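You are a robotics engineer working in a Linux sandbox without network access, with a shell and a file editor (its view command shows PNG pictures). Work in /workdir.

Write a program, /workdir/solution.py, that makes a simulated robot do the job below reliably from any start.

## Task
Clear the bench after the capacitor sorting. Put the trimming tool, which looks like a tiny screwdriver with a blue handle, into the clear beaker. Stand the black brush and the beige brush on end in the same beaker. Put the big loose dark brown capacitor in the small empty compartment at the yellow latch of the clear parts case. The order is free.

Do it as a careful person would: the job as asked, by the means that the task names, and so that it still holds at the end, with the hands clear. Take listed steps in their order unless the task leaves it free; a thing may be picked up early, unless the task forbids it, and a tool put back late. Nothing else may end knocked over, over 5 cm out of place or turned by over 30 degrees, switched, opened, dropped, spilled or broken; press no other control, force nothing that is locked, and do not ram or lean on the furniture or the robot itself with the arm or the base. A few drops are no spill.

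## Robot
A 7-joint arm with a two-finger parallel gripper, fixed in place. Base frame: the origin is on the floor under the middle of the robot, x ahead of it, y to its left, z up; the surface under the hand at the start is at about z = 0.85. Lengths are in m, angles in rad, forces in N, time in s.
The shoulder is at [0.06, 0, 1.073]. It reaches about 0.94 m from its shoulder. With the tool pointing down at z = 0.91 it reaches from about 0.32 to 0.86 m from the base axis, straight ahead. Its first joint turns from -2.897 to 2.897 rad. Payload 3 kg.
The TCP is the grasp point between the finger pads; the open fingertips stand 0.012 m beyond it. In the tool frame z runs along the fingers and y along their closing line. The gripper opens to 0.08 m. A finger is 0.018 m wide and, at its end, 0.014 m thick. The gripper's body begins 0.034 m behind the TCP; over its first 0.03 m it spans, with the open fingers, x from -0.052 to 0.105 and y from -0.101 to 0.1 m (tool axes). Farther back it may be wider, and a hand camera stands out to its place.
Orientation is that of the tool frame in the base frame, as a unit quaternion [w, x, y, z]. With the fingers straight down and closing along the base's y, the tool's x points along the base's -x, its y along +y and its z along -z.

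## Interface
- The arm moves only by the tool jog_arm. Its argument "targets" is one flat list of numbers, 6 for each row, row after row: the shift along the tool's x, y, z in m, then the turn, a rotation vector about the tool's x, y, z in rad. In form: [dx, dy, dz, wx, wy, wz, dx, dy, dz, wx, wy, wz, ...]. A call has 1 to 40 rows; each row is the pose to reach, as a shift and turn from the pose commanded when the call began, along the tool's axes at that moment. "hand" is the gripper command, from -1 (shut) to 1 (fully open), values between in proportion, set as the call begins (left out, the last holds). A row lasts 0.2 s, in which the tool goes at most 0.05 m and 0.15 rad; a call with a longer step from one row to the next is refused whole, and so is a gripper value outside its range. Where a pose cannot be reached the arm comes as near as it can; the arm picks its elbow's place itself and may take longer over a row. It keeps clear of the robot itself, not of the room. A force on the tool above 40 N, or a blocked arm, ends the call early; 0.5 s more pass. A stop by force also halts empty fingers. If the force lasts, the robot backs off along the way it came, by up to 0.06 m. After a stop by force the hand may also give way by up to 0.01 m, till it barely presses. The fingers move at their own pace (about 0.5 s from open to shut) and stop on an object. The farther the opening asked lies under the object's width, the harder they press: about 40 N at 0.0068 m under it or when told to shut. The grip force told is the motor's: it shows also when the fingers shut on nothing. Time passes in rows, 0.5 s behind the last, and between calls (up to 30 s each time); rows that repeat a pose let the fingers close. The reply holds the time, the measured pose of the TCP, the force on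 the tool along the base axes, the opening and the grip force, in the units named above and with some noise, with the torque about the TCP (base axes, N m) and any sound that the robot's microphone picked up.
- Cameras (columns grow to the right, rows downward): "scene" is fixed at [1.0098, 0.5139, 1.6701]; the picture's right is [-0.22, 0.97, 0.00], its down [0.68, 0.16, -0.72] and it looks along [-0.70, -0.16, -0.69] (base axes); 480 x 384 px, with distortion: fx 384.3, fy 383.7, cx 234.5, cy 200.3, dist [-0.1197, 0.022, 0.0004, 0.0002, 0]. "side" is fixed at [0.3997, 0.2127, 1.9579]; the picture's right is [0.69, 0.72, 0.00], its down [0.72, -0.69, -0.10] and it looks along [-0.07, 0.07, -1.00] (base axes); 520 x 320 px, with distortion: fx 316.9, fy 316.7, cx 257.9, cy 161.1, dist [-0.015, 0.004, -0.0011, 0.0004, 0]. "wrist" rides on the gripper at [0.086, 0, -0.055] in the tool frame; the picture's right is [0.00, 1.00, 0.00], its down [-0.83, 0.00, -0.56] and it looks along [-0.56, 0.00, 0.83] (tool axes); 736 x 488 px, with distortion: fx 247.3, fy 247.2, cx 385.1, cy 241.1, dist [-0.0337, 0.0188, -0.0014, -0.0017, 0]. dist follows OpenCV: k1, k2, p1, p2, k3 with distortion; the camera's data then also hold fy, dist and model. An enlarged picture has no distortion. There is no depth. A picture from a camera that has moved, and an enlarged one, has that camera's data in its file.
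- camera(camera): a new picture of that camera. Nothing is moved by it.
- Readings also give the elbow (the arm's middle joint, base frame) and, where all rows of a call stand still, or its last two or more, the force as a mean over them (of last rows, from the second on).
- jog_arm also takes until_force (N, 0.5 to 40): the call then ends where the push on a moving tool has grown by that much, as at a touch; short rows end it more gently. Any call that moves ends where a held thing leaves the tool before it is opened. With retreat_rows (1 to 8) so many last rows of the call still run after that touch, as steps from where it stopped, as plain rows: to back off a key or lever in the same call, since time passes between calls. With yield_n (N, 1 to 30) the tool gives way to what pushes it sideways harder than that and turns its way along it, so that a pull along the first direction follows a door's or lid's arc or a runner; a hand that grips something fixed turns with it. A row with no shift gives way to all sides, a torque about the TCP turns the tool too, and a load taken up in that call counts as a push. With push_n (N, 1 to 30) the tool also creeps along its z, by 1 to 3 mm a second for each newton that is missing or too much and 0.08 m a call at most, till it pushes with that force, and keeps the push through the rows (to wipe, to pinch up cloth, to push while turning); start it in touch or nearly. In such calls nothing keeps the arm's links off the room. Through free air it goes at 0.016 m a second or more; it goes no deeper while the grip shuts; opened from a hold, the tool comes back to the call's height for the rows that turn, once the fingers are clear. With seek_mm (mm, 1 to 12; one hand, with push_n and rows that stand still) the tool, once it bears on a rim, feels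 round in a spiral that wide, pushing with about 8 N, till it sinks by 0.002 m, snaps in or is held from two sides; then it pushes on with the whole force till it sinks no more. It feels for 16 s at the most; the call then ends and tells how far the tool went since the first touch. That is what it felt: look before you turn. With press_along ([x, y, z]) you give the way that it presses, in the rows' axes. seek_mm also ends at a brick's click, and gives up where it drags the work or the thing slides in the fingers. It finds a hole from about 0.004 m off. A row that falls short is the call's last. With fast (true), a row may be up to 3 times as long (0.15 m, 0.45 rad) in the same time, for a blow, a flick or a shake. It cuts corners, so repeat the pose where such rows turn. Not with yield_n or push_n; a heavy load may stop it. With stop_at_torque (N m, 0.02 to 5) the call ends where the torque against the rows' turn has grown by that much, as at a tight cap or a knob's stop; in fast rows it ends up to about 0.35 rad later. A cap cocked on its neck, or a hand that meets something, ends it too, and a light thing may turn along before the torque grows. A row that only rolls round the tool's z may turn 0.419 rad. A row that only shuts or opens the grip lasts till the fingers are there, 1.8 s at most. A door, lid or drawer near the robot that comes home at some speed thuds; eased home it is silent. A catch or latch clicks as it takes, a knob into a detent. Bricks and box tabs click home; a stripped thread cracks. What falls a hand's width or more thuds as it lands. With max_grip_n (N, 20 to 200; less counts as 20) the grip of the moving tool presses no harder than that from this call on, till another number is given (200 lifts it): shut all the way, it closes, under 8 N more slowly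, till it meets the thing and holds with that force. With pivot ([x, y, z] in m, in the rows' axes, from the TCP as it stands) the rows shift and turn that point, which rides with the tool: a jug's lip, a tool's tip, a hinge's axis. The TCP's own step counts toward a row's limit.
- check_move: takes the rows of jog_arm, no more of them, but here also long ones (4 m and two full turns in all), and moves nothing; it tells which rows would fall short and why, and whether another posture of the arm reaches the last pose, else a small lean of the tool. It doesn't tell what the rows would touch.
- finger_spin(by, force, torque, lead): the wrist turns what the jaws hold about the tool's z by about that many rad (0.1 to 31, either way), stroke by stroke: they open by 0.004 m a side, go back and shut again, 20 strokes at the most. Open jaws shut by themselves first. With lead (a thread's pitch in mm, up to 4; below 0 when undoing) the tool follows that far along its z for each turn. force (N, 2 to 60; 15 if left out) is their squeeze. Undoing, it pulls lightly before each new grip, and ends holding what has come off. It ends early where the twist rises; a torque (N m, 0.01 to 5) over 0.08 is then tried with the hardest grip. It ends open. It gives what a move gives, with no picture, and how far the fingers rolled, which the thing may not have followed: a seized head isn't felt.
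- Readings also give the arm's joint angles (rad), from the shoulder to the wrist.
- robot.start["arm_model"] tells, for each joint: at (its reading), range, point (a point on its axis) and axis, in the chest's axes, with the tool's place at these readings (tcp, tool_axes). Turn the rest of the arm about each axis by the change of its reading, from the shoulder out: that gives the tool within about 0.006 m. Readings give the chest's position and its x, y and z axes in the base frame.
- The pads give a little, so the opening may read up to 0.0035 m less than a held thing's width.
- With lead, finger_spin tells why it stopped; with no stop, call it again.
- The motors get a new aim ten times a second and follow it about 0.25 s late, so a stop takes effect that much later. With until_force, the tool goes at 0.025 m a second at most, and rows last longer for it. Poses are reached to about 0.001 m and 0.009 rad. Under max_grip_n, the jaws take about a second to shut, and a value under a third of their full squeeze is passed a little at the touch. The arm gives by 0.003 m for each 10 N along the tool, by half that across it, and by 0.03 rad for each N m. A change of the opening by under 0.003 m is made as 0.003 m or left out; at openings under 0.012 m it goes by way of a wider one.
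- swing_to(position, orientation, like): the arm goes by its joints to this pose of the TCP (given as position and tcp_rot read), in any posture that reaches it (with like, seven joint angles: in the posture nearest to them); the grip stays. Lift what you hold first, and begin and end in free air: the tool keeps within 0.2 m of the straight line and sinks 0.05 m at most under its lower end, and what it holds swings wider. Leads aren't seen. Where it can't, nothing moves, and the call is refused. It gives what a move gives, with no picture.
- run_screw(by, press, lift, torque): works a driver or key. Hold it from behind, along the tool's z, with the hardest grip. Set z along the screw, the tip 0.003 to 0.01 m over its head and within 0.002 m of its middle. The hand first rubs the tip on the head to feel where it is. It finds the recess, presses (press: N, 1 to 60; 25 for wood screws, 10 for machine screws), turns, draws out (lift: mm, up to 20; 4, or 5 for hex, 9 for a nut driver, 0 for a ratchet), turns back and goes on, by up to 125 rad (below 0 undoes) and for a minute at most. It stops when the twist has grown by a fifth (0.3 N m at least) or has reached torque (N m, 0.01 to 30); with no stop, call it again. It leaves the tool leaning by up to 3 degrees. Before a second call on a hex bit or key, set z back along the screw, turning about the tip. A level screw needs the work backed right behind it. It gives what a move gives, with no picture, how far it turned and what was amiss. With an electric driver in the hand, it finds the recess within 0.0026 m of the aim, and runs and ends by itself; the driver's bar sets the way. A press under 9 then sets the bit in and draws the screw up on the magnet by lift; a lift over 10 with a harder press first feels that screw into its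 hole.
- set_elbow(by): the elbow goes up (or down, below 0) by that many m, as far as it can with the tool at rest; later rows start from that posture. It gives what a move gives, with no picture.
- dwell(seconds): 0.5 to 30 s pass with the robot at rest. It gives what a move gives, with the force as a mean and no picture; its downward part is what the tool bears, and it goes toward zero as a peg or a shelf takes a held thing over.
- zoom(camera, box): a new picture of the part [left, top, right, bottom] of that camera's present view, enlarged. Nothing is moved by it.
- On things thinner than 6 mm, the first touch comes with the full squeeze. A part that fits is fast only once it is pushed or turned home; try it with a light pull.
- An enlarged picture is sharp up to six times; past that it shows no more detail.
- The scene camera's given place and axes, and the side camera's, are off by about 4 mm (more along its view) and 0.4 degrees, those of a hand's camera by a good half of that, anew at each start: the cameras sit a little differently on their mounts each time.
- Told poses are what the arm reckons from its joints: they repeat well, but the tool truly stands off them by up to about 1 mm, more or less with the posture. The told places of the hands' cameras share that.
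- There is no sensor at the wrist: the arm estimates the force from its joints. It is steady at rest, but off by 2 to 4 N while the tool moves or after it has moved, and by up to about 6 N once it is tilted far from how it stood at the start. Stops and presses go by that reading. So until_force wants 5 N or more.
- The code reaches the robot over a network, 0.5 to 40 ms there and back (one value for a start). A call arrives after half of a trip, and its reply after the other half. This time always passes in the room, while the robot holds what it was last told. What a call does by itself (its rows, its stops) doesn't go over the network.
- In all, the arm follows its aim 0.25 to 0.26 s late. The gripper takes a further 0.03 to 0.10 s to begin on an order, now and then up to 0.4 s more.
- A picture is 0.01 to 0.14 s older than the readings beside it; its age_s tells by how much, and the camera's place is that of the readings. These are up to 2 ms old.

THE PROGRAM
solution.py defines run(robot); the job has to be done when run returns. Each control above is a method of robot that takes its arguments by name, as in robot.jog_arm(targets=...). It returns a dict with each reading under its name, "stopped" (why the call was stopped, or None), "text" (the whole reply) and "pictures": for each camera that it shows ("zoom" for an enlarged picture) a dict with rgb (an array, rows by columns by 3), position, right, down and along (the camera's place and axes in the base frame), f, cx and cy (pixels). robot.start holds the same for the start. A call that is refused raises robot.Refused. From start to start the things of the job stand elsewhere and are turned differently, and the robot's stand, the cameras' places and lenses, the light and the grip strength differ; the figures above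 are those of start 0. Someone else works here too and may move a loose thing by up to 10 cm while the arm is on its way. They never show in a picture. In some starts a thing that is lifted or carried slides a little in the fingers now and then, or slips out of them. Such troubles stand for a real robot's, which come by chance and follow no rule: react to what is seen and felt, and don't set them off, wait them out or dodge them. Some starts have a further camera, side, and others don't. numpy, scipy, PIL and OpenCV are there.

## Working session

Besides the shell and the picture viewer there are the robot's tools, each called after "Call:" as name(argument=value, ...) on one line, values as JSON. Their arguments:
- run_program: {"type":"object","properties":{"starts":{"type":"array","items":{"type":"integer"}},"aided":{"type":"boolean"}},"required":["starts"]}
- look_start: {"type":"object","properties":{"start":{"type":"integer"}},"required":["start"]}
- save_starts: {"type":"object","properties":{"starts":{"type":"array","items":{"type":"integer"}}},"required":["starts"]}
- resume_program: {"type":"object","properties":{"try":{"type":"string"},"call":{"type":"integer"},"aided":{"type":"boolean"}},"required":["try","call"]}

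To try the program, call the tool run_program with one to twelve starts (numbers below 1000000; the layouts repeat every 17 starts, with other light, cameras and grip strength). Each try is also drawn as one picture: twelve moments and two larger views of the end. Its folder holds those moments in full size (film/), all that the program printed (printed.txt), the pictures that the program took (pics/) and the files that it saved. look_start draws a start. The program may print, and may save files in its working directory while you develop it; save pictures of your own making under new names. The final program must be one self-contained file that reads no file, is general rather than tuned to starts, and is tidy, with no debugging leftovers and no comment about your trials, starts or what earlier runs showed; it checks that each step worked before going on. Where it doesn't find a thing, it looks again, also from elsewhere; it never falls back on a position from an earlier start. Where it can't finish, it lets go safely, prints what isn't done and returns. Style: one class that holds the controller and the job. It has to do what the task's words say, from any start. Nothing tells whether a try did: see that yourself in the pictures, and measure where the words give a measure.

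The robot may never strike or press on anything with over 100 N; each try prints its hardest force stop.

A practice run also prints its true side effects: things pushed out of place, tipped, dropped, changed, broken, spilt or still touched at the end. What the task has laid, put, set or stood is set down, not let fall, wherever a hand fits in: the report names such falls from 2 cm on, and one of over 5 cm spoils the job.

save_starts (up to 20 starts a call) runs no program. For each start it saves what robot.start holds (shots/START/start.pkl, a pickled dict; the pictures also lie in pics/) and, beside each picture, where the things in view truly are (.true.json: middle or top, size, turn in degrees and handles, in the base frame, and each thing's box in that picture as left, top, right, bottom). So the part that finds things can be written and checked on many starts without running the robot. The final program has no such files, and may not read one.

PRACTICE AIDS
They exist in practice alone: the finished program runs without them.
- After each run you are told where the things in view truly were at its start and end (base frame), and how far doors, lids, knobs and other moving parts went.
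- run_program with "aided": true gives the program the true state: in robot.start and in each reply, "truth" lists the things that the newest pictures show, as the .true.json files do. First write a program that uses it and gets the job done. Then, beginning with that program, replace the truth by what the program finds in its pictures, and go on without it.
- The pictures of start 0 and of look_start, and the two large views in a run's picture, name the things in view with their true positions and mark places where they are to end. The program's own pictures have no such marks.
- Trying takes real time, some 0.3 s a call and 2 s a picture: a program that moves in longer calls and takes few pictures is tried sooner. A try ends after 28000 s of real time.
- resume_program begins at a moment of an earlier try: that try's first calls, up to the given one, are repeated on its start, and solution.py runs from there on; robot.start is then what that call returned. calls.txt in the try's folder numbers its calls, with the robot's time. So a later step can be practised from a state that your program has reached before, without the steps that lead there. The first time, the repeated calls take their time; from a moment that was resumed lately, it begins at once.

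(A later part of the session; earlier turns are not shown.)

Call:
run_program(starts=[700,701,702,703,704,705,706,707,708,709,710,711])

```text
start 700: the program ran to its end; ended at 197 s after 118 calls; force stops 0; side effects: none; picture: runs/049_start700/film.png
truly, at the start (base frame, m): trimming tool middle [-0.03, 0.576, 0.854], turned 166.0 degrees; lab beaker middle [0.24, 0.274, 0.897], turned 118.0 degrees; board brush middle [0.097, 0.442, 0.855], turned -180.0 degrees; flux brush middle [0.32, 0.352, 0.855], turned -25.0 degrees; 4700 microfarad radial capacitor middle [0.073, 0.664, 0.859], turned -64.0 degrees; empty latch compartment top [0.374, 0.713, 0.852], turned -60.0 degrees; 680 microfarad radial capacitor middle [0.312, 0.538, 0.856], turned -50.0 degrees; 680 microfarad radial capacitor middle [0.317, 0.555, 0.856], turned -37.0 degrees; 680 microfarad radial capacitor middle [0.324, 0.541, 0.858], turned 143.0 degrees; 680 microfarad radial capacitor middle [0.324, 0.521, 0.856], turned 166.0 degrees; 680 microfarad radial capacitor middle [0.337, 0.548, 0.856], turned 142.0 degrees; 680 microfarad radial capacitor middle [0.323, 0.565, 0.856], turned -89.0 degrees; 680 microfarad radial capacitor middle [0.353, 0.527, 0.859], turned 139.0 degrees; 680 microfarad radial capacitor middle [0.335, 0.565, 0.86], turned -89.0 degrees; 680 microfarad radial capacitor middle [0.36, 0.537, 0.86], turned 141.0 degrees; 680 microfarad radial capacitor middle [0.348, 0.559, 0.859], turned -89.0 degrees
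truly, at the end (base frame, m): trimming tool middle [0.24, 0.274, 0.884], turned -15.0 degrees; lab beaker middle [0.24, 0.274, 0.897], turned 118.0 degrees; board brush middle [0.229, 0.284, 0.916], turned -162.0 degrees; flux brush middle [0.226, 0.263, 0.918], turned 170.0 degrees; 4700 microfarad radial capacitor middle [0.374, 0.716, 0.861], turned -59.0 degrees; empty latch compartment top [0.374, 0.713, 0.852], turned -60.0 degrees; case latch middle [0.334, 0.689, 0.907], slid to 0.0 (shut 0.012, open 0.0); 22 microfarad axial capacitor middle [0.315, 0.763, 0.874], turned -42.0 degrees; 47 microfarad 25 volt radial capacitor middle [0.329, 0.74, 0.864], turned -47.0 degrees; film capacitor middle [0.283, 0.681, 0.861], turned 168.0 degrees; 470 microfarad 25 volt radial capacitor middle [0.317, 0.759, 0.866], turned -131.0 degrees; bead capacitor middle [0.342, 0.745, 0.864], turned -12.0 degrees; film capacitor middle [0.313, 0.662, 0.861], turned -135.0 degrees; 22 microfarad radial capacitor middle [0.349, 0.762, 0.869], turned 12.0 degrees; film capacitor middle [0.296, 0.691, 0.854], turned -48.0 degrees; 470 microfarad 25 volt radial capacitor middle [0.335, 0.74, 0.857], turned 121.0 degrees
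truly, parts that move: fan switch slides from 0 (shut) to 14 (open) mm: 0 at the start, 0 to 0 on the way, 0 at the end; alcohol pump dish slides from 0 (shut) to 7 (open) mm: -0 at the start, -0 to -0 on the way, -0 at the end; case latch slides from 12 (shut) to 0 (open) mm: 0 at the start, 0 to 0 on the way, 0 at the end
Putting away the trimming tool.
Putting away the black brush.
Putting away the beige brush.
Putting away the capacitor.
The bench is cleared.

start 701: the program ran to its end; ended at 184 s after 112 calls; force stops 0; side effects: none; picture: runs/049_start701/film.png
truly, at the start (base frame, m): trimming tool middle [0.162, 0.525, 0.854], turned 20.0 degrees; lab beaker middle [0.418, 0.221, 0.897], turned -115.0 degrees; board brush middle [0.231, 0.4, 0.855], turned -147.0 degrees; flux brush middle [0.489, 0.302, 0.855], turned 113.0 degrees; 4700 microfarad radial capacitor middle [0.07, 0.551, 0.859], turned 102.0 degrees; empty latch compartment top [0.445, 0.713, 0.852], turned -60.0 degrees
truly, at the end (base frame, m): trimming tool middle [0.422, 0.24, 0.894], turned -119.0 degrees; lab beaker middle [0.418, 0.221, 0.897], turned -115.0 degrees; board brush middle [0.412, 0.226, 0.914], turned 109.0 degrees; flux brush middle [0.421, 0.218, 0.918], turned 173.0 degrees; 4700 microfarad radial capacitor middle [0.444, 0.718, 0.861], turned 121.0 degrees; empty latch compartment top [0.445, 0.713, 0.852], turned -60.0 degrees; case latch middle [0.404, 0.689, 0.907], slid to 0.0 (shut 0.012, open 0.0); film capacitor middle [0.353, 0.682, 0.861], turned 168.0 degrees; film capacitor middle [0.384, 0.662, 0.861], turned -135.0 degrees; film capacitor middle [0.363, 0.654, 0.861], turned -64.0 degrees; film capacitor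 middle [0.367, 0.691, 0.854], turned -47.0 degrees; film capacitor middle [0.387, 0.67, 0.854], turned -149.0 degrees; film capacitor middle [0.348, 0.67, 0.854], turned 77.0 degrees; film capacitor middle [0.384, 0.633, 0.861], turned -165.0 degrees; film capacitor middle [0.377, 0.705, 0.854], turned 131.0 degrees; film capacitor middle [0.346, 0.711, 0.854], turned 130.0 degrees
truly, parts that move: alcohol pump dish slides from 0 (shut) to 7 (open) mm: -0 at the start, -0 to -0 on the way, -0 at the end; case latch slides from 12 (shut) to 0 (open) mm: 0 at the start, 0 to 0 on the way, 0 at the end
Putting away the trimming tool.
Putting away the black brush.
Putting away the beige brush.
Putting away the capacitor.
The bench is cleared.

start 702: the program ran to its end; ended at 189 s after 113 calls; force stops 0; side effects: none; picture: runs/049_start702/film.png
truly, at the start (base frame, m): trimming tool middle [0.15, 0.525, 0.854], turned 150.0 degrees; lab beaker middle [0.335, 0.27, 0.897], turned -152.0 degrees; board brush middle [0.232, 0.43, 0.855], turned -148.0 degrees; flux brush middle [0.487, 0.29, 0.855], turned 24.0 degrees; 4700 microfarad radial capacitor middle [0.135, 0.624, 0.859], turned 78.0 degrees; empty latch compartment top [0.445, 0.713, 0.852], turned -60.0 degrees
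truly, at the end (base frame, m): trimming tool middle [0.331, 0.279, 0.886], turned -177.0 degrees; lab beaker middle [0.335, 0.27, 0.897], turned -152.0 degrees; board brush middle [0.311, 0.266, 0.92], turned -177.0 degrees; flux brush middle [0.329, 0.275, 0.914], turned 122.0 degrees; 4700 microfarad radial capacitor middle [0.44, 0.721, 0.861], turned 122.0 degrees; empty latch compartment top [0.445, 0.713, 0.852], turned -60.0 degrees; case latch middle [0.404, 0.689, 0.907], slid to 0.0 (shut 0.012, open 0.0); film capacitor middle [0.353, 0.682, 0.861], turned 168.0 degrees; film capacitor middle [0.384, 0.662, 0.861], turned -135.0 degrees; film capacitor middle [0.363, 0.654, 0.861], turned -64.0 degrees; film capacitor middle [0.367, 0.691, 0.854], turned -47.0 degrees; film capacitor middle [0.387, 0.67, 0.854], turned -149.0 degrees; film capacitor middle [0.348, 0.67, 0.854], turned 77.0 degrees; film capacitor middle [0.377, 0.705, 0.854], turned 131.0 degrees; film capacitor middle [0.384, 0.633, 0.861], turned -165.0 degrees; film capacitor middle [0.401, 0.684, 0.855], turned 121.0 degrees
truly, parts that move: alcohol pump dish slides from 0 (shut) to 7 (open) mm: -0 at the start, -0 to -0 on the way, -0 at the end; case latch slides from 12 (shut) to 0 (open) mm: 0 at the start, 0 to 0 on the way, 0 at the end
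Putting away the trimming tool.
Putting away the black brush.
Putting away the beige brush.
Putting away the capacitor.
The bench is cleared.

start 703: the program ran to its end; ended at 235 s after 147 calls; force stops 0; side effects: none; picture: runs/049_start703/film.png
truly, at the start (base frame, m): trimming tool middle [0.275, 0.415, 0.854], turned -160.0 degrees; lab beaker middle [0.375, 0.234, 0.897], turned -128.0 degrees; board brush middle [0.095, 0.456, 0.855], turned -50.0 degrees; flux brush middle [0.46, 0.188, 0.855], turned 62.0 degrees; 4700 microfarad radial capacitor middle [0.178, 0.601, 0.859], turned -160.0 degrees; empty latch compartment top [0.48, 0.678, 0.852], turned -60.0 degrees
truly, at the end (base frame, m): trimming tool middle [0.379, 0.234, 0.885], turned -43.0 degrees; lab beaker middle [0.375, 0.234, 0.897], turned -128.0 degrees; board brush middle [0.362, 0.224, 0.92], turned 18.0 degrees; flux brush middle [0.383, 0.216, 0.92], turned 158.0 degrees; 4700 microfarad radial capacitor middle [0.473, 0.684, 0.861], turned 120.0 degrees; empty latch compartment top [0.48, 0.678, 0.852], turned -60.0 degrees; case latch middle [0.44, 0.654, 0.907], slid to 0.0 (shut 0.012, open 0.0); film capacitor middle [0.389, 0.646, 0.861], turned 168.0 degrees; 22 microfarad axial capacitor middle [0.421, 0.727, 0.874], turned -42.0 degrees; film capacitor middle [0.419, 0.627, 0.861], turned -135.0 degrees; 47 microfarad 25 volt radial capacitor middle [0.434, 0.704, 0.864], turned -47.0 degrees; film capacitor middle [0.413, 0.67, 0.854], turned 131.0 degrees; film capacitor middle [0.402, 0.656, 0.854], turned -47.0 degrees; film capacitor middle [0.399, 0.619, 0.861], turned -64.0 degrees; 470 microfarad 25 volt radial capacitor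 middle [0.423, 0.723, 0.866], turned -131.0 degrees; bead capacitor middle [0.447, 0.71, 0.864], turned -12.0 degrees
truly, parts that move: case latch slides from 12 (shut) to 0 (open) mm: 0 at the start, 0 to 0 on the way, 0 at the end; alcohol pump dish slides from 0 (shut) to 7 (open) mm: -0 at the start, -0 to -0 on the way, -0 at the end
Putting away the trimming tool.
Putting away the black brush.
Putting away the beige brush.
Putting away the capacitor.
The bench is cleared.

start 704: the program ran to its end; ended at 324 s after 215 calls; force stops 0; side effects: none; picture: runs/049_start704/film.png
truly, at the start (base frame, m): trimming tool middle [0.462, 0.329, 0.854], turned 83.0 degrees; lab beaker middle [0.511, -0.226, 0.897], turned -81.0 degrees; board brush middle [0.36, 0.257, 0.855], turned 45.0 degrees; flux brush middle [0.504, -0.046, 0.855], turned -174.0 degrees; 4700 microfarad radial capacitor middle [0.394, 0.364, 0.859], turned 141.0 degrees; empty latch compartment top [0.769, 0.189, 0.852], turned -105.0 degrees; 1000 microfarad axial capacitor middle [0.575, 0.402, 0.857], turned -27.0 degrees; 1000 microfarad axial capacitor middle [0.601, 0.366, 0.857], turned -14.0 degrees; 1000 microfarad axial capacitor middle [0.598, 0.386, 0.858], turned -14.0 degrees; 1000 microfarad axial capacitor middle [0.578, 0.435, 0.862], turned 22.0 degrees; 1000 microfarad axial capacitor middle [0.623, 0.331, 0.857], turned -26.0 degrees; 1000 microfarad axial capacitor middle [0.589, 0.422, 0.857], turned -160.0 degrees; 1000 microfarad axial capacitor middle [0.626, 0.346, 0.86], turned 157.0 degrees; 1000 microfarad axial capacitor middle [0.624, 0.375, 0.857], turned -25.0 degrees; 1000 microfarad axial capacitor middle [0.611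, 0.412, 0.857], turned 44.0 degrees; film capacitor middle [0.636, 0.256, 0.854], turned -136.0 degrees
truly, at the end (base frame, m): trimming tool middle [0.514, -0.229, 0.884], turned 54.0 degrees; lab beaker middle [0.511, -0.227, 0.897], turned -82.0 degrees; board brush middle [0.514, -0.229, 0.916], turned -69.0 degrees; flux brush middle [0.505, -0.209, 0.918], turned 43.0 degrees; 4700 microfarad radial capacitor middle [0.766, 0.199, 0.861], turned 75.0 degrees; empty latch compartment top [0.769, 0.189, 0.852], turned -105.0 degrees; case latch middle [0.724, 0.201, 0.907], slid to 0.0 (shut 0.012, open 0.0); 22 microfarad axial capacitor middle [0.762, 0.266, 0.874], turned -87.0 degrees; 47 microfarad 25 volt radial capacitor middle [0.755, 0.24, 0.864], turned -92.0 degrees; 470 microfarad 25 volt radial capacitor middle [0.761, 0.262, 0.866], turned -176.0 degrees; bead capacitor middle [0.769, 0.235, 0.864], turned -57.0 degrees; 22 microfarad radial capacitor middle [0.786, 0.242, 0.869], turned -33.0 degrees; film capacitor middle [0.682, 0.232, 0.861], turned 123.0 degrees; film capacitor middle [0.716, 0.232, 0.854], turned 86.0 degrees; 22 microfarad radial capacitor middle [0.772, 0.26, 0.866], turned -102.0 degrees; 470 microfarad 25 volt radial capacitor middle [0.767, 0.251, 0.86], turned 6.0 degrees
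truly, parts that move: fan switch slides from 0 (shut) to 14 (open) mm: 0 at the start, 0 to 0 on the way, 0 at the end; case latch slides from 12 (shut) to 0 (open) mm: 0 at the start, 0 to 0 on the way, 0 at the end; alcohol pump dish slides from 0 (shut) to 7 (open) mm: -0 at the start, -0 to -0 on the way, -0 at the end
Putting away the trimming tool.
Putting away the black brush.
Trouble: it slipped from the fingers.
Putting away the black brush.
Putting away the beige brush.
Trouble: it slipped from the fingers.
Putting away the beige brush.
Trouble: it slipped from the fingers.
Putting away the beige brush.
Putting away the capacitor.
The bench is cleared.

start 705: the program ran to its end; ended at 235 s after 150 calls; force stops 0; side effects: none; picture: runs/049_start705/film.png
truly, at the start (base frame, m): trimming tool middle [0.063, 0.502, 0.854], turned 131.0 degrees; lab beaker middle [0.43, 0.387, 0.897], turned 130.0 degrees; board brush middle [0.233, 0.41, 0.855], turned 7.0 degrees; flux brush middle [0.419, 0.208, 0.855], turned -95.0 degrees; 4700 microfarad radial capacitor middle [0.075, 0.592, 0.859], turned -119.0 degrees; empty latch compartment top [0.445, 0.713, 0.852], turned -60.0 degrees
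truly, at the end (base frame, m): trimming tool middle [0.427, 0.403, 0.893], turned -86.0 degrees; lab beaker middle [0.43, 0.387, 0.897], turned 130.0 degrees; board brush middle [0.436, 0.4, 0.918], turned 80.0 degrees; flux brush middle [0.438, 0.383, 0.916], turned 13.0 degrees; 4700 microfarad radial capacitor middle [0.443, 0.717, 0.861], turned -58.0 degrees; empty latch compartment top [0.445, 0.713, 0.852], turned -60.0 degrees; case latch middle [0.404, 0.689, 0.907], slid to 0.0 (shut 0.012, open 0.0); film capacitor middle [0.353, 0.682, 0.861], turned 168.0 degrees; film capacitor middle [0.384, 0.662, 0.861], turned -135.0 degrees; film capacitor middle [0.363, 0.654, 0.861], turned -64.0 degrees; film capacitor middle [0.367, 0.691, 0.854], turned -47.0 degrees; film capacitor middle [0.387, 0.67, 0.854], turned -149.0 degrees; film capacitor middle [0.348, 0.67, 0.854], turned 77.0 degrees; film capacitor middle [0.377, 0.705, 0.854], turned 131.0 degrees; film capacitor middle [0.384, 0.633, 0.861], turned -165.0 degrees; film capacitor middle [0.401, 0.684, 0.855], turned 121.0 degrees
truly, parts that move: alcohol pump dish slides from 0 (shut) to 7 (open) mm: -0 at the start, -0 to -0 on the way, -0 at the end; case latch slides from 12 (shut) to 0 (open) mm: 0 at the start, 0 to 0 on the way, 0 at the end; fan switch slides from 0 (shut) to 14 (open) mm: 0 at the start, 0 to 0 on the way, 0 at the end
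Putting away the trimming tool.
Putting away the black brush.
Putting away the beige brush.
Putting away the capacitor.
The bench is cleared.

start 706: the program ran to its end; ended at 224 s after 141 calls; force stops 0; side effects: none; picture: runs/049_start706/film.png
truly, at the start (base frame, m): trimming tool middle [0.38, 0.147, 0.854], turned -107.0 degrees; lab beaker middle [0.461, -0.042, 0.897], turned 30.0 degrees; board brush middle [0.47, 0.135, 0.855], turned 92.0 degrees; flux brush middle [0.583, -0.147, 0.855], turned -92.0 degrees; 4700 microfarad radial capacitor middle [0.397, 0.411, 0.859], turned -64.0 degrees; empty latch compartment top [0.818, 0.239, 0.852], turned -105.0 degrees; 680 microfarad radial capacitor middle [0.651, 0.16, 0.856], turned -95.0 degrees; 680 microfarad radial capacitor middle [0.647, 0.139, 0.856], turned 121.0 degrees; 680 microfarad radial capacitor middle [0.661, 0.153, 0.858], turned 98.0 degrees; 680 microfarad radial capacitor middle [0.667, 0.168, 0.856], turned -82.0 degrees; 680 microfarad radial capacitor middle [0.672, 0.123, 0.859], turned 94.0 degrees; 680 microfarad radial capacitor middle [0.676, 0.149, 0.856], turned 97.0 degrees; 680 microfarad radial capacitor middle [0.678, 0.171, 0.856], turned -134.0 degrees; 680 microfarad radial capacitor middle [0.684, 0.125, 0.86], turned 96.0 degrees; 680 microfarad radial capacitor middle [0.686, 0.162, 0.86], turned -134.0 degrees; 680 microfarad radial capacitor middle [0.691, 0.149, 0.859], turned -134.0 degrees
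truly, at the end (base frame, m): trimming tool middle [0.468, -0.021, 0.895], turned -120.0 degrees; lab beaker middle [0.461, -0.042, 0.897], turned 30.0 degrees; board brush middle [0.472, -0.034, 0.917], turned 56.0 degrees; flux brush middle [0.448, -0.034, 0.92], turned -129.0 degrees; 4700 microfarad radial capacitor middle [0.822, 0.243, 0.861], turned -104.0 degrees; empty latch compartment top [0.818, 0.239, 0.852], turned -105.0 degrees; case latch middle [0.774, 0.251, 0.907], slid to 0.0 (shut 0.012, open 0.0); film capacitor middle [0.732, 0.282, 0.861], turned 123.0 degrees; film capacitor middle [0.74, 0.247, 0.861], turned -180.0 degrees; 22 microfarad axial capacitor middle [0.812, 0.316, 0.874], turned -87.0 degrees; 47 microfarad 25 volt radial capacitor middle [0.805, 0.291, 0.864], turned -92.0 degrees; film capacitor middle [0.765, 0.282, 0.854], turned 86.0 degrees; film capacitor middle [0.72, 0.256, 0.861], turned -109.0 degrees; film capacitor middle [0.748, 0.279, 0.854], turned -93.0 degrees; 470 microfarad 25 volt radial capacitor middle [0.811, 0.312, 0.866], turned -176.0 degrees; film capacitor middle [0.748, 0.25, 0.854], turned 166.0 degrees
truly, parts that move: alcohol pump dish slides from 0 (shut) to 7 (open) mm: -0 at the start, -0 to -0 on the way, -0 at the end; fan switch slides from 0 (shut) to 14 (open) mm: 0 at the start, 0 to 0 on the way, 0 at the end; case latch slides from 12 (shut) to 0 (open) mm: 0 at the start, 0 to 0 on the way, 0 at the end
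Putting away the trimming tool.
Putting away the black brush.
Putting away the beige brush.
Putting away the capacitor.
The bench is cleared.

start 707: the program ran to its end; ended at 253 s after 164 calls; force stops 0; side effects: none; picture: runs/049_start707/film.png
truly, at the start (base frame, m): trimming tool middle [0.1, 0.673, 0.854], turned -158.0 degrees; lab beaker middle [0.383, 0.184, 0.897], turned 114.0 degrees; board brush middle [0.255, 0.398, 0.855], turned 90.0 degrees; flux brush middle [0.614, 0.195, 0.855], turned 174.0 degrees; 4700 microfarad radial capacitor middle [0.071, 0.559, 0.859], turned -43.0 degrees; empty latch compartment top [0.445, 0.713, 0.852], turned -60.0 degrees; 680 microfarad radial capacitor middle [0.382, 0.538, 0.856], turned -50.0 degrees; 680 microfarad radial capacitor middle [0.395, 0.521, 0.856], turned 166.0 degrees; 680 microfarad radial capacitor middle [0.395, 0.541, 0.858], turned 143.0 degrees; 680 microfarad radial capacitor middle [0.388, 0.555, 0.856], turned -37.0 degrees; 680 microfarad radial capacitor middle [0.424, 0.527, 0.859], turned 139.0 degrees; 680 microfarad radial capacitor middle [0.408, 0.548, 0.856], turned 142.0 degrees; 680 microfarad radial capacitor middle [0.43, 0.537, 0.86], turned 141.0 degrees; 680 microfarad radial capacitor middle [0.394, 0.565, 0.856], turned -89.0 degrees; 680 microfarad radial capacitor middle [0.406, 0.565, 0.86], turned -89.0 degrees; 680 microfarad radial capacitor middle [0.418, 0.559, 0.859], turned -89.0 degrees
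truly, at the end (base frame, m): trimming tool middle [0.374, 0.201, 0.894], turned -53.0 degrees; lab beaker middle [0.383, 0.184, 0.897], turned 114.0 degrees; board brush middle [0.386, 0.202, 0.918], turned 114.0 degrees; flux brush middle [0.375, 0.19, 0.917], turned 105.0 degrees; 4700 microfarad radial capacitor middle [0.443, 0.717, 0.861], turned -59.0 degrees; empty latch compartment top [0.445, 0.713, 0.852], turned -60.0 degrees; case latch middle [0.405, 0.689, 0.907], slid to 0.0 (shut 0.012, open 0.0); film capacitor middle [0.354, 0.681, 0.861], turned 168.0 degrees; film capacitor middle [0.384, 0.662, 0.861], turned -135.0 degrees; film capacitor middle [0.363, 0.654, 0.861], turned -64.0 degrees; film capacitor middle [0.367, 0.691, 0.854], turned -48.0 degrees; film capacitor middle [0.388, 0.67, 0.854], turned -149.0 degrees; film capacitor middle [0.348, 0.67, 0.854], turned 77.0 degrees; film capacitor middle [0.384, 0.633, 0.861], turned -165.0 degrees; film capacitor middle [0.377, 0.705, 0.854], turned 131.0 degrees; film capacitor middle [0.346, 0.711, 0.854], turned 130.0 degrees
truly, parts that move: alcohol pump dish slides from 0 (shut) to 7 (open) mm: -0 at the start, -0 to -0 on the way, -0 at the end; case latch slides from 12 (shut) to 0 (open) mm: 0 at the start, 0 to 0 on the way, 0 at the end; fan switch slides from 0 (shut) to 14 (open) mm: 0 at the start, 0 to 0 on the way, 0 at the end
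Putting away the trimming tool.
Putting away the black brush.
Putting away the beige brush.
Trouble: it is no longer under the hand.
Putting away the beige brush.
Putting away the capacitor.
The bench is cleared.

start 708: the program ran to its end; ended at 233 s after 151 calls; force stops 0; side effects: none; picture: runs/049_start708/film.png
truly, at the start (base frame, m): trimming tool middle [0.043, 0.505, 0.854], turned 172.0 degrees; lab beaker middle [0.346, 0.305, 0.897], turned -96.0 degrees; board brush middle [0.256, 0.447, 0.855], turned -89.0 degrees; flux brush middle [0.448, 0.17, 0.855], turned 41.0 degrees; 4700 microfarad radial capacitor middle [0.11, 0.619, 0.859], turned -102.0 degrees; empty latch compartment top [0.409, 0.678, 0.852], turned -60.0 degrees; 1000 microfarad axial capacitor middle [0.122, 0.691, 0.857], turned 18.0 degrees; 1000 microfarad axial capacitor middle [0.101, 0.716, 0.862], turned 68.0 degrees; 1000 microfarad axial capacitor middle [0.15, 0.696, 0.858], turned 31.0 degrees; 1000 microfarad axial capacitor middle [0.165, 0.684, 0.857], turned 31.0 degrees; 1000 microfarad axial capacitor middle [0.118, 0.715, 0.857], turned -115.0 degrees; 1000 microfarad axial capacitor middle [0.141, 0.724, 0.857], turned 89.0 degrees; 1000 microfarad axial capacitor middle [0.206, 0.675, 0.857], turned 19.0 degrees; 1000 microfarad axial capacitor middle [0.176, 0.706, 0.857], turned 20.0 degrees; 1000 microfarad axial capacitor middle [0.197, 0.687, 0.86], turned -158.0 degrees; 1000 microfarad axial capacitor middle [0.111, 0.751, 0.858], turned 78.0 degrees
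truly, at the end (base frame, m): trimming tool middle [0.347, 0.321, 0.894], turned -103.0 degrees; lab beaker middle [0.346, 0.305, 0.897], turned -96.0 degrees; board brush middle [0.343, 0.311, 0.914], turned 113.0 degrees; flux brush middle [0.328, 0.312, 0.919], turned 101.0 degrees; 4700 microfarad radial capacitor middle [0.408, 0.681, 0.861], turned -59.0 degrees; empty latch compartment top [0.409, 0.678, 0.852], turned -60.0 degrees; case latch middle [0.369, 0.654, 0.907], slid to 0.0 (shut 0.012, open 0.0); 22 microfarad axial capacitor middle [0.35, 0.727, 0.874], turned -42.0 degrees; 47 microfarad 25 volt radial capacitor middle [0.364, 0.704, 0.864], turned -47.0 degrees; 470 microfarad 25 volt radial capacitor middle [0.352, 0.723, 0.866], turned -131.0 degrees; bead capacitor middle [0.377, 0.71, 0.864], turned -12.0 degrees; film capacitor middle [0.318, 0.646, 0.861], turned 168.0 degrees; 22 microfarad radial capacitor middle [0.384, 0.727, 0.869], turned 12.0 degrees; film capacitor middle [0.342, 0.67, 0.854], turned 131.0 degrees; film capacitor middle [0.348, 0.627, 0.861], turned -135.0 degrees; 470 microfarad 25 volt radial capacitor middle [0.37, 0.705, 0.857], turned 121.0 degrees
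truly, parts that move: alcohol pump dish slides from 0 (shut) to 7 (open) mm: -0 at the start, -0 to -0 on the way, -0 at the end; fan switch slides from 0 (shut) to 14 (open) mm: 0 at the start, 0 to 0 on the way, 0 at the end; case latch slides from 12 (shut) to 0 (open) mm: 0 at the start, 0 to 0 on the way, 0 at the end
Putting away the trimming tool.
Putting away the black brush.
Trouble: the fingers did not close on it.
Putting away the black brush.
Putting away the beige brush.
Putting away the capacitor.
The bench is cleared.

start 709: the program ran to its end; ended at 188 s after 115 calls; force stops 0; side effects: none; picture: runs/049_start709/film.png
truly, at the start (base frame, m): trimming tool middle [0.317, 0.45, 0.854], turned -171.0 degrees; lab beaker middle [0.428, 0.294, 0.897], turned 155.0 degrees; board brush middle [0.097, 0.484, 0.855], turned -160.0 degrees; flux brush middle [0.491, 0.124, 0.855], turned 178.0 degrees; 4700 microfarad radial capacitor middle [0.174, 0.57, 0.859], turned -50.0 degrees; empty latch compartment top [0.48, 0.678, 0.852], turned -60.0 degrees; 1000 microfarad axial capacitor middle [0.193, 0.691, 0.857], turned 18.0 degrees; 1000 microfarad axial capacitor middle [0.236, 0.684, 0.857], turned 31.0 degrees; 1000 microfarad axial capacitor middle [0.22, 0.696, 0.858], turned 31.0 degrees; 1000 microfarad axial capacitor middle [0.277, 0.675, 0.857], turned 19.0 degrees; 1000 microfarad axial capacitor middle [0.268, 0.687, 0.86], turned -158.0 degrees; film capacitor middle [0.339, 0.63, 0.854], turned -91.0 degrees; 1000 microfarad axial capacitor middle [0.171, 0.716, 0.862], turned 68.0 degrees; 1000 microfarad axial capacitor middle [0.189, 0.716, 0.857], turned -115.0 degrees; 1000 microfarad axial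 capacitor middle [0.301, 0.677, 0.86], turned 91.0 degrees; 1000 microfarad axial capacitor middle [0.247, 0.706, 0.857], turned 20.0 degrees
truly, at the end (base frame, m): trimming tool middle [0.428, 0.314, 0.894], turned -115.0 degrees; lab beaker middle [0.428, 0.294, 0.897], turned 155.0 degrees; board brush middle [0.417, 0.308, 0.917], turned 91.0 degrees; flux brush middle [0.417, 0.291, 0.914], turned 164.0 degrees; 4700 microfarad radial capacitor middle [0.477, 0.684, 0.861], turned -59.0 degrees; empty latch compartment top [0.48, 0.678, 0.852], turned -60.0 degrees; case latch middle [0.44, 0.654, 0.907], slid to 0.0 (shut 0.012, open 0.0); film capacitor middle [0.389, 0.646, 0.861], turned 168.0 degrees; 22 microfarad axial capacitor middle [0.421, 0.727, 0.874], turned -42.0 degrees; film capacitor middle [0.419, 0.627, 0.861], turned -135.0 degrees; 47 microfarad 25 volt radial capacitor middle [0.434, 0.704, 0.864], turned -47.0 degrees; film capacitor middle [0.413, 0.67, 0.854], turned 131.0 degrees; film capacitor middle [0.402, 0.656, 0.854], turned -47.0 degrees; 470 microfarad 25 volt radial capacitor middle [0.423, 0.723, 0.866], turned -131.0 degrees; film capacitor middle [0.399, 0.619, 0.861], turned -64.0 degrees; bead capacitor middle [0.447, 0.71, 0.864], turned -12.0 degrees
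truly, parts that move: case latch slides from 12 (shut) to 0 (open) mm: 0 at the start, 0 to 0 on the way, 0 at the end; alcohol pump dish slides from 0 (shut) to 7 (open) mm: -0 at the start, -0 to -0 on the way, -0 at the end
Putting away the trimming tool.
Putting away the black brush.
Putting away the beige brush.
Putting away the capacitor.
The bench is cleared.

start 710: the program ran to its end; ended at 209 s after 126 calls; force stops 0; side effects: none; picture: runs/049_start710/film.png
truly, at the start (base frame, m): trimming tool middle [0.053, 0.538, 0.854], turned -161.0 degrees; lab beaker middle [0.244, 0.302, 0.897], turned 103.0 degrees; board brush middle [0.149, 0.548, 0.855], turned -138.0 degrees; flux brush middle [0.572, 0.176, 0.855], turned 175.0 degrees; 4700 microfarad radial capacitor middle [0.105, 0.627, 0.859], turned 57.0 degrees; empty latch compartment top [0.409, 0.678, 0.852], turned -60.0 degrees
truly, at the end (base frame, m): trimming tool middle [0.237, 0.305, 0.885], turned -118.0 degrees; lab beaker middle [0.244, 0.302, 0.897], turned 103.0 degrees; board brush middle [0.237, 0.305, 0.914], turned 160.0 degrees; flux brush middle [0.226, 0.294, 0.919], turned 149.0 degrees; 4700 microfarad radial capacitor middle [0.405, 0.687, 0.861], turned 121.0 degrees; empty latch compartment top [0.409, 0.678, 0.852], turned -60.0 degrees; case latch middle [0.369, 0.654, 0.907], slid to 0.0 (shut 0.012, open 0.0); 22 microfarad axial capacitor middle [0.35, 0.727, 0.874], turned -42.0 degrees; 47 microfarad 25 volt radial capacitor middle [0.364, 0.704, 0.864], turned -47.0 degrees; 470 microfarad 25 volt radial capacitor middle [0.352, 0.723, 0.866], turned -131.0 degrees; bead capacitor middle [0.377, 0.71, 0.864],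 turned -12.0 degrees; film capacitor middle [0.318, 0.646, 0.861], turned 168.0 degrees; 22 microfarad radial capacitor middle [0.384, 0.727, 0.869], turned 12.0 degrees; film capacitor middle [0.342, 0.67, 0.854], turned 131.0 degrees; film capacitor middle [0.348, 0.627, 0.861], turned -135.0 degrees; 22 microfarad radial capacitor middle [0.362, 0.73, 0.866], turned -57.0 degrees
truly, parts that move: alcohol pump dish slides from 0 (shut) to 7 (open) mm: -0 at the start, -0 to -0 on the way, -0 at the end; fan switch slides from 0 (shut) to 14 (open) mm: 0 at the start, 0 to 0 on the way, 0 at the end; case latch slides from 12 (shut) to 0 (open) mm: 0 at the start, 0 to 0 on the way, 0 at the end; fan rotor turns from 0 (shut) to 360 (open) degrees: -0 at the start, -0 to -0 on the way, -0 at the end
Putting away the trimming tool.
Putting away the black brush.
Trouble: it is no longer under the hand.
Putting away the black brush.
Putting away the beige brush.
Putting away the capacitor.
The bench is cleared.

start 711: the program ran to its end; ended at 182 s after 116 calls; force stops 0; side effects: none; picture: runs/049_start711/film.png
truly, at the start (base frame, m): trimming tool middle [0.143, 0.528, 0.854], turned 1.0 degrees; lab beaker middle [0.345, 0.248, 0.897], turned 127.0 degrees; board brush middle [0.258, 0.458, 0.855], turned 171.0 degrees; flux brush middle [0.514, 0.197, 0.855], turned -12.0 degrees; 4700 microfarad radial capacitor middle [0.045, 0.556, 0.859], turned 101.0 degrees; empty latch compartment top [0.445, 0.713, 0.852], turned -60.0 degrees; 680 microfarad radial capacitor middle [0.395, 0.521, 0.856], turned 166.0 degrees; 680 microfarad radial capacitor middle [0.395, 0.541, 0.858], turned 143.0 degrees; 680 microfarad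 radial capacitor middle [0.382, 0.538, 0.856], turned -50.0 degrees; 680 microfarad radial capacitor middle [0.424, 0.527, 0.859], turned 139.0 degrees; 680 microfarad radial capacitor middle [0.43, 0.537, 0.86], turned 141.0 degrees; 680 microfarad radial capacitor middle [0.408, 0.548, 0.856], turned 142.0 degrees; 680 microfarad radial capacitor middle [0.388, 0.555, 0.856], turned -37.0 degrees; 680 microfarad radial capacitor middle [0.426, 0.551, 0.86], turned 173.0 degrees; 680 microfarad radial capacitor middle [0.418, 0.559, 0.859], turned -89.0 degrees; 680 microfarad radial capacitor middle [0.394, 0.565, 0.856], turned -89.0 degrees
truly, at the end (base frame, m): trimming tool middle [0.33, 0.26, 0.894], turned -52.0 degrees; lab beaker middle [0.345, 0.248, 0.897], turned 127.0 degrees; board brush middle [0.332, 0.253, 0.918], turned 140.0 degrees; flux brush middle [0.344, 0.252, 0.919], turned 180.0 degrees; 4700 microfarad radial capacitor middle [0.44, 0.718, 0.861], turned 122.0 degrees; empty latch compartment top [0.445, 0.713, 0.852], turned -60.0 degrees; case latch middle [0.405, 0.689, 0.907], slid to 0.0 (shut 0.012, open 0.0); film capacitor middle [0.354, 0.681, 0.861], turned 168.0 degrees; film capacitor middle [0.384, 0.662, 0.861], turned -135.0 degrees; film capacitor middle [0.363, 0.654, 0.861], turned -64.0 degrees; film capacitor middle [0.367, 0.691, 0.854], turned -48.0 degrees; film capacitor middle [0.388, 0.67, 0.854], turned -149.0 degrees; film capacitor middle [0.348, 0.67, 0.854], turned 77.0 degrees; film capacitor middle [0.377, 0.705, 0.854], turned 131.0 degrees; film capacitor middle [0.384, 0.633, 0.861], turned -165.0 degrees; film capacitor middle [0.402, 0.684, 0.855], turned 121.0 degrees
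truly, parts that move: alcohol pump dish slides from 0 (shut) to 7 (open) mm: -0 at the start, -0 to -0 on the way, -0 at the end; case latch slides from 12 (shut) to 0 (open) mm: 0 at the start, 0 to 0 on the way, 0 at the end; fan switch slides from 0 (shut) to 14 (open) mm: 0 at the start, 0 to 0 on the way, 0 at the end
Putting away the trimming tool.
Putting away the black brush.
Putting away the beige brush.
Putting away the capacitor.
The bench is cleared.
```

```bash
cd /workdir; cmp solution.py dev/final.py && echo same; cat dev/ends.py; cat > /tmp/spec.json <<'E'
{"700":[0.24,0.274,0.374,0.713],"701":[0.418,0.221,0.445,0.713],"702":[0.335,0.27,0.445,0.713],"703":[0.375,0.234,0.48,0.678],"704":[0.511,-0.227,0.769,0.189],"705":[0.43,0.387,0.445,0.713],"706":[0.461,-0.042,0.818,0.239],"707":[0.383,0.184,0.445,0.713],"708":[0.346,0.305,0.409,0.678],"709":[0.428,0.294,0.48,0.678],"710":[0.244,0.302,0.409,0.678],"711":[0.345,0.248,0.445,0.713]}
E
python3 dev/ends.py 049 /tmp/spec.json; ls dev/ends_049.png
```

```text
same
import sys, glob, json, re, numpy as np, cv2
run=sys.argv[1]
rows=[]
spec=json.load(open(sys.argv[2]))
tiles=[]
for s,(bx,by,cx,cy) in spec.items():
    d=f'runs/{run}_start{s}'
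    pics=sorted(glob.glob(d+'/pics/*_wrist.json'))
    def proj(j,p):
        v=np.array(p)-j['position']
        z=v@j['along']
        return j['cx']+j['f']*(v@j['right'])/z, j['cy']+j['f']*(v@j['down'])/z, z
    out=[]
    for p,half,lim in (((bx,by,0.92),0.085,0.33),((cx,cy,0.862),0.06,0.3)):
        for f in pics[::-1]:
            j=json.load(open(f)); j=j.get('camera',j) if isinstance(j.get('camera'),dict) else j
            u,v,z=proj(j,p)
            if 0<z<lim and 200<u<560 and 60<v<400:
                im=cv2.imread(f.replace('.json','.png'))
                r=int(j['f']*half/z)
                t=cv2.resize(cv2.getRectSubPix(im,(2*r,2*r),(u,v)),(210,210),interpolation=cv2.INTER_CUBIC)
                cv2.putText(t,f"{s} {f.split('/')[-1][:3]}",(3,14),0,0.5,(0,255,0),1)
                out.append(t);break
        else: out.append(np.zeros((210,210,3),np.uint8))
    tiles.append(np.hstack(out))
while len(tiles)%3: tiles.append(np.zeros_like(tiles[0]))
cv2.imwrite(f'dev/ends_{run}.png',np.vstack([np.hstack(tiles[i:i+3]) for i in range(0,len(tiles),3)]))
dev/ends_049.png
```

```bash
cd /workdir; cmp solution.py dev/final.py && echo same; ls runs | tail -20; wc solution.py
```

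```text
same
047_start501
047_start615
048_start445
048_start501
048_start604
048_start615
048_start650
048_start693
049_start700
049_start701
049_start702
049_start703
049_start704
049_start705
049_start706
049_start707
049_start708
049_start709
049_start710
049_start711
 1044  6254 55893 solution.py
```

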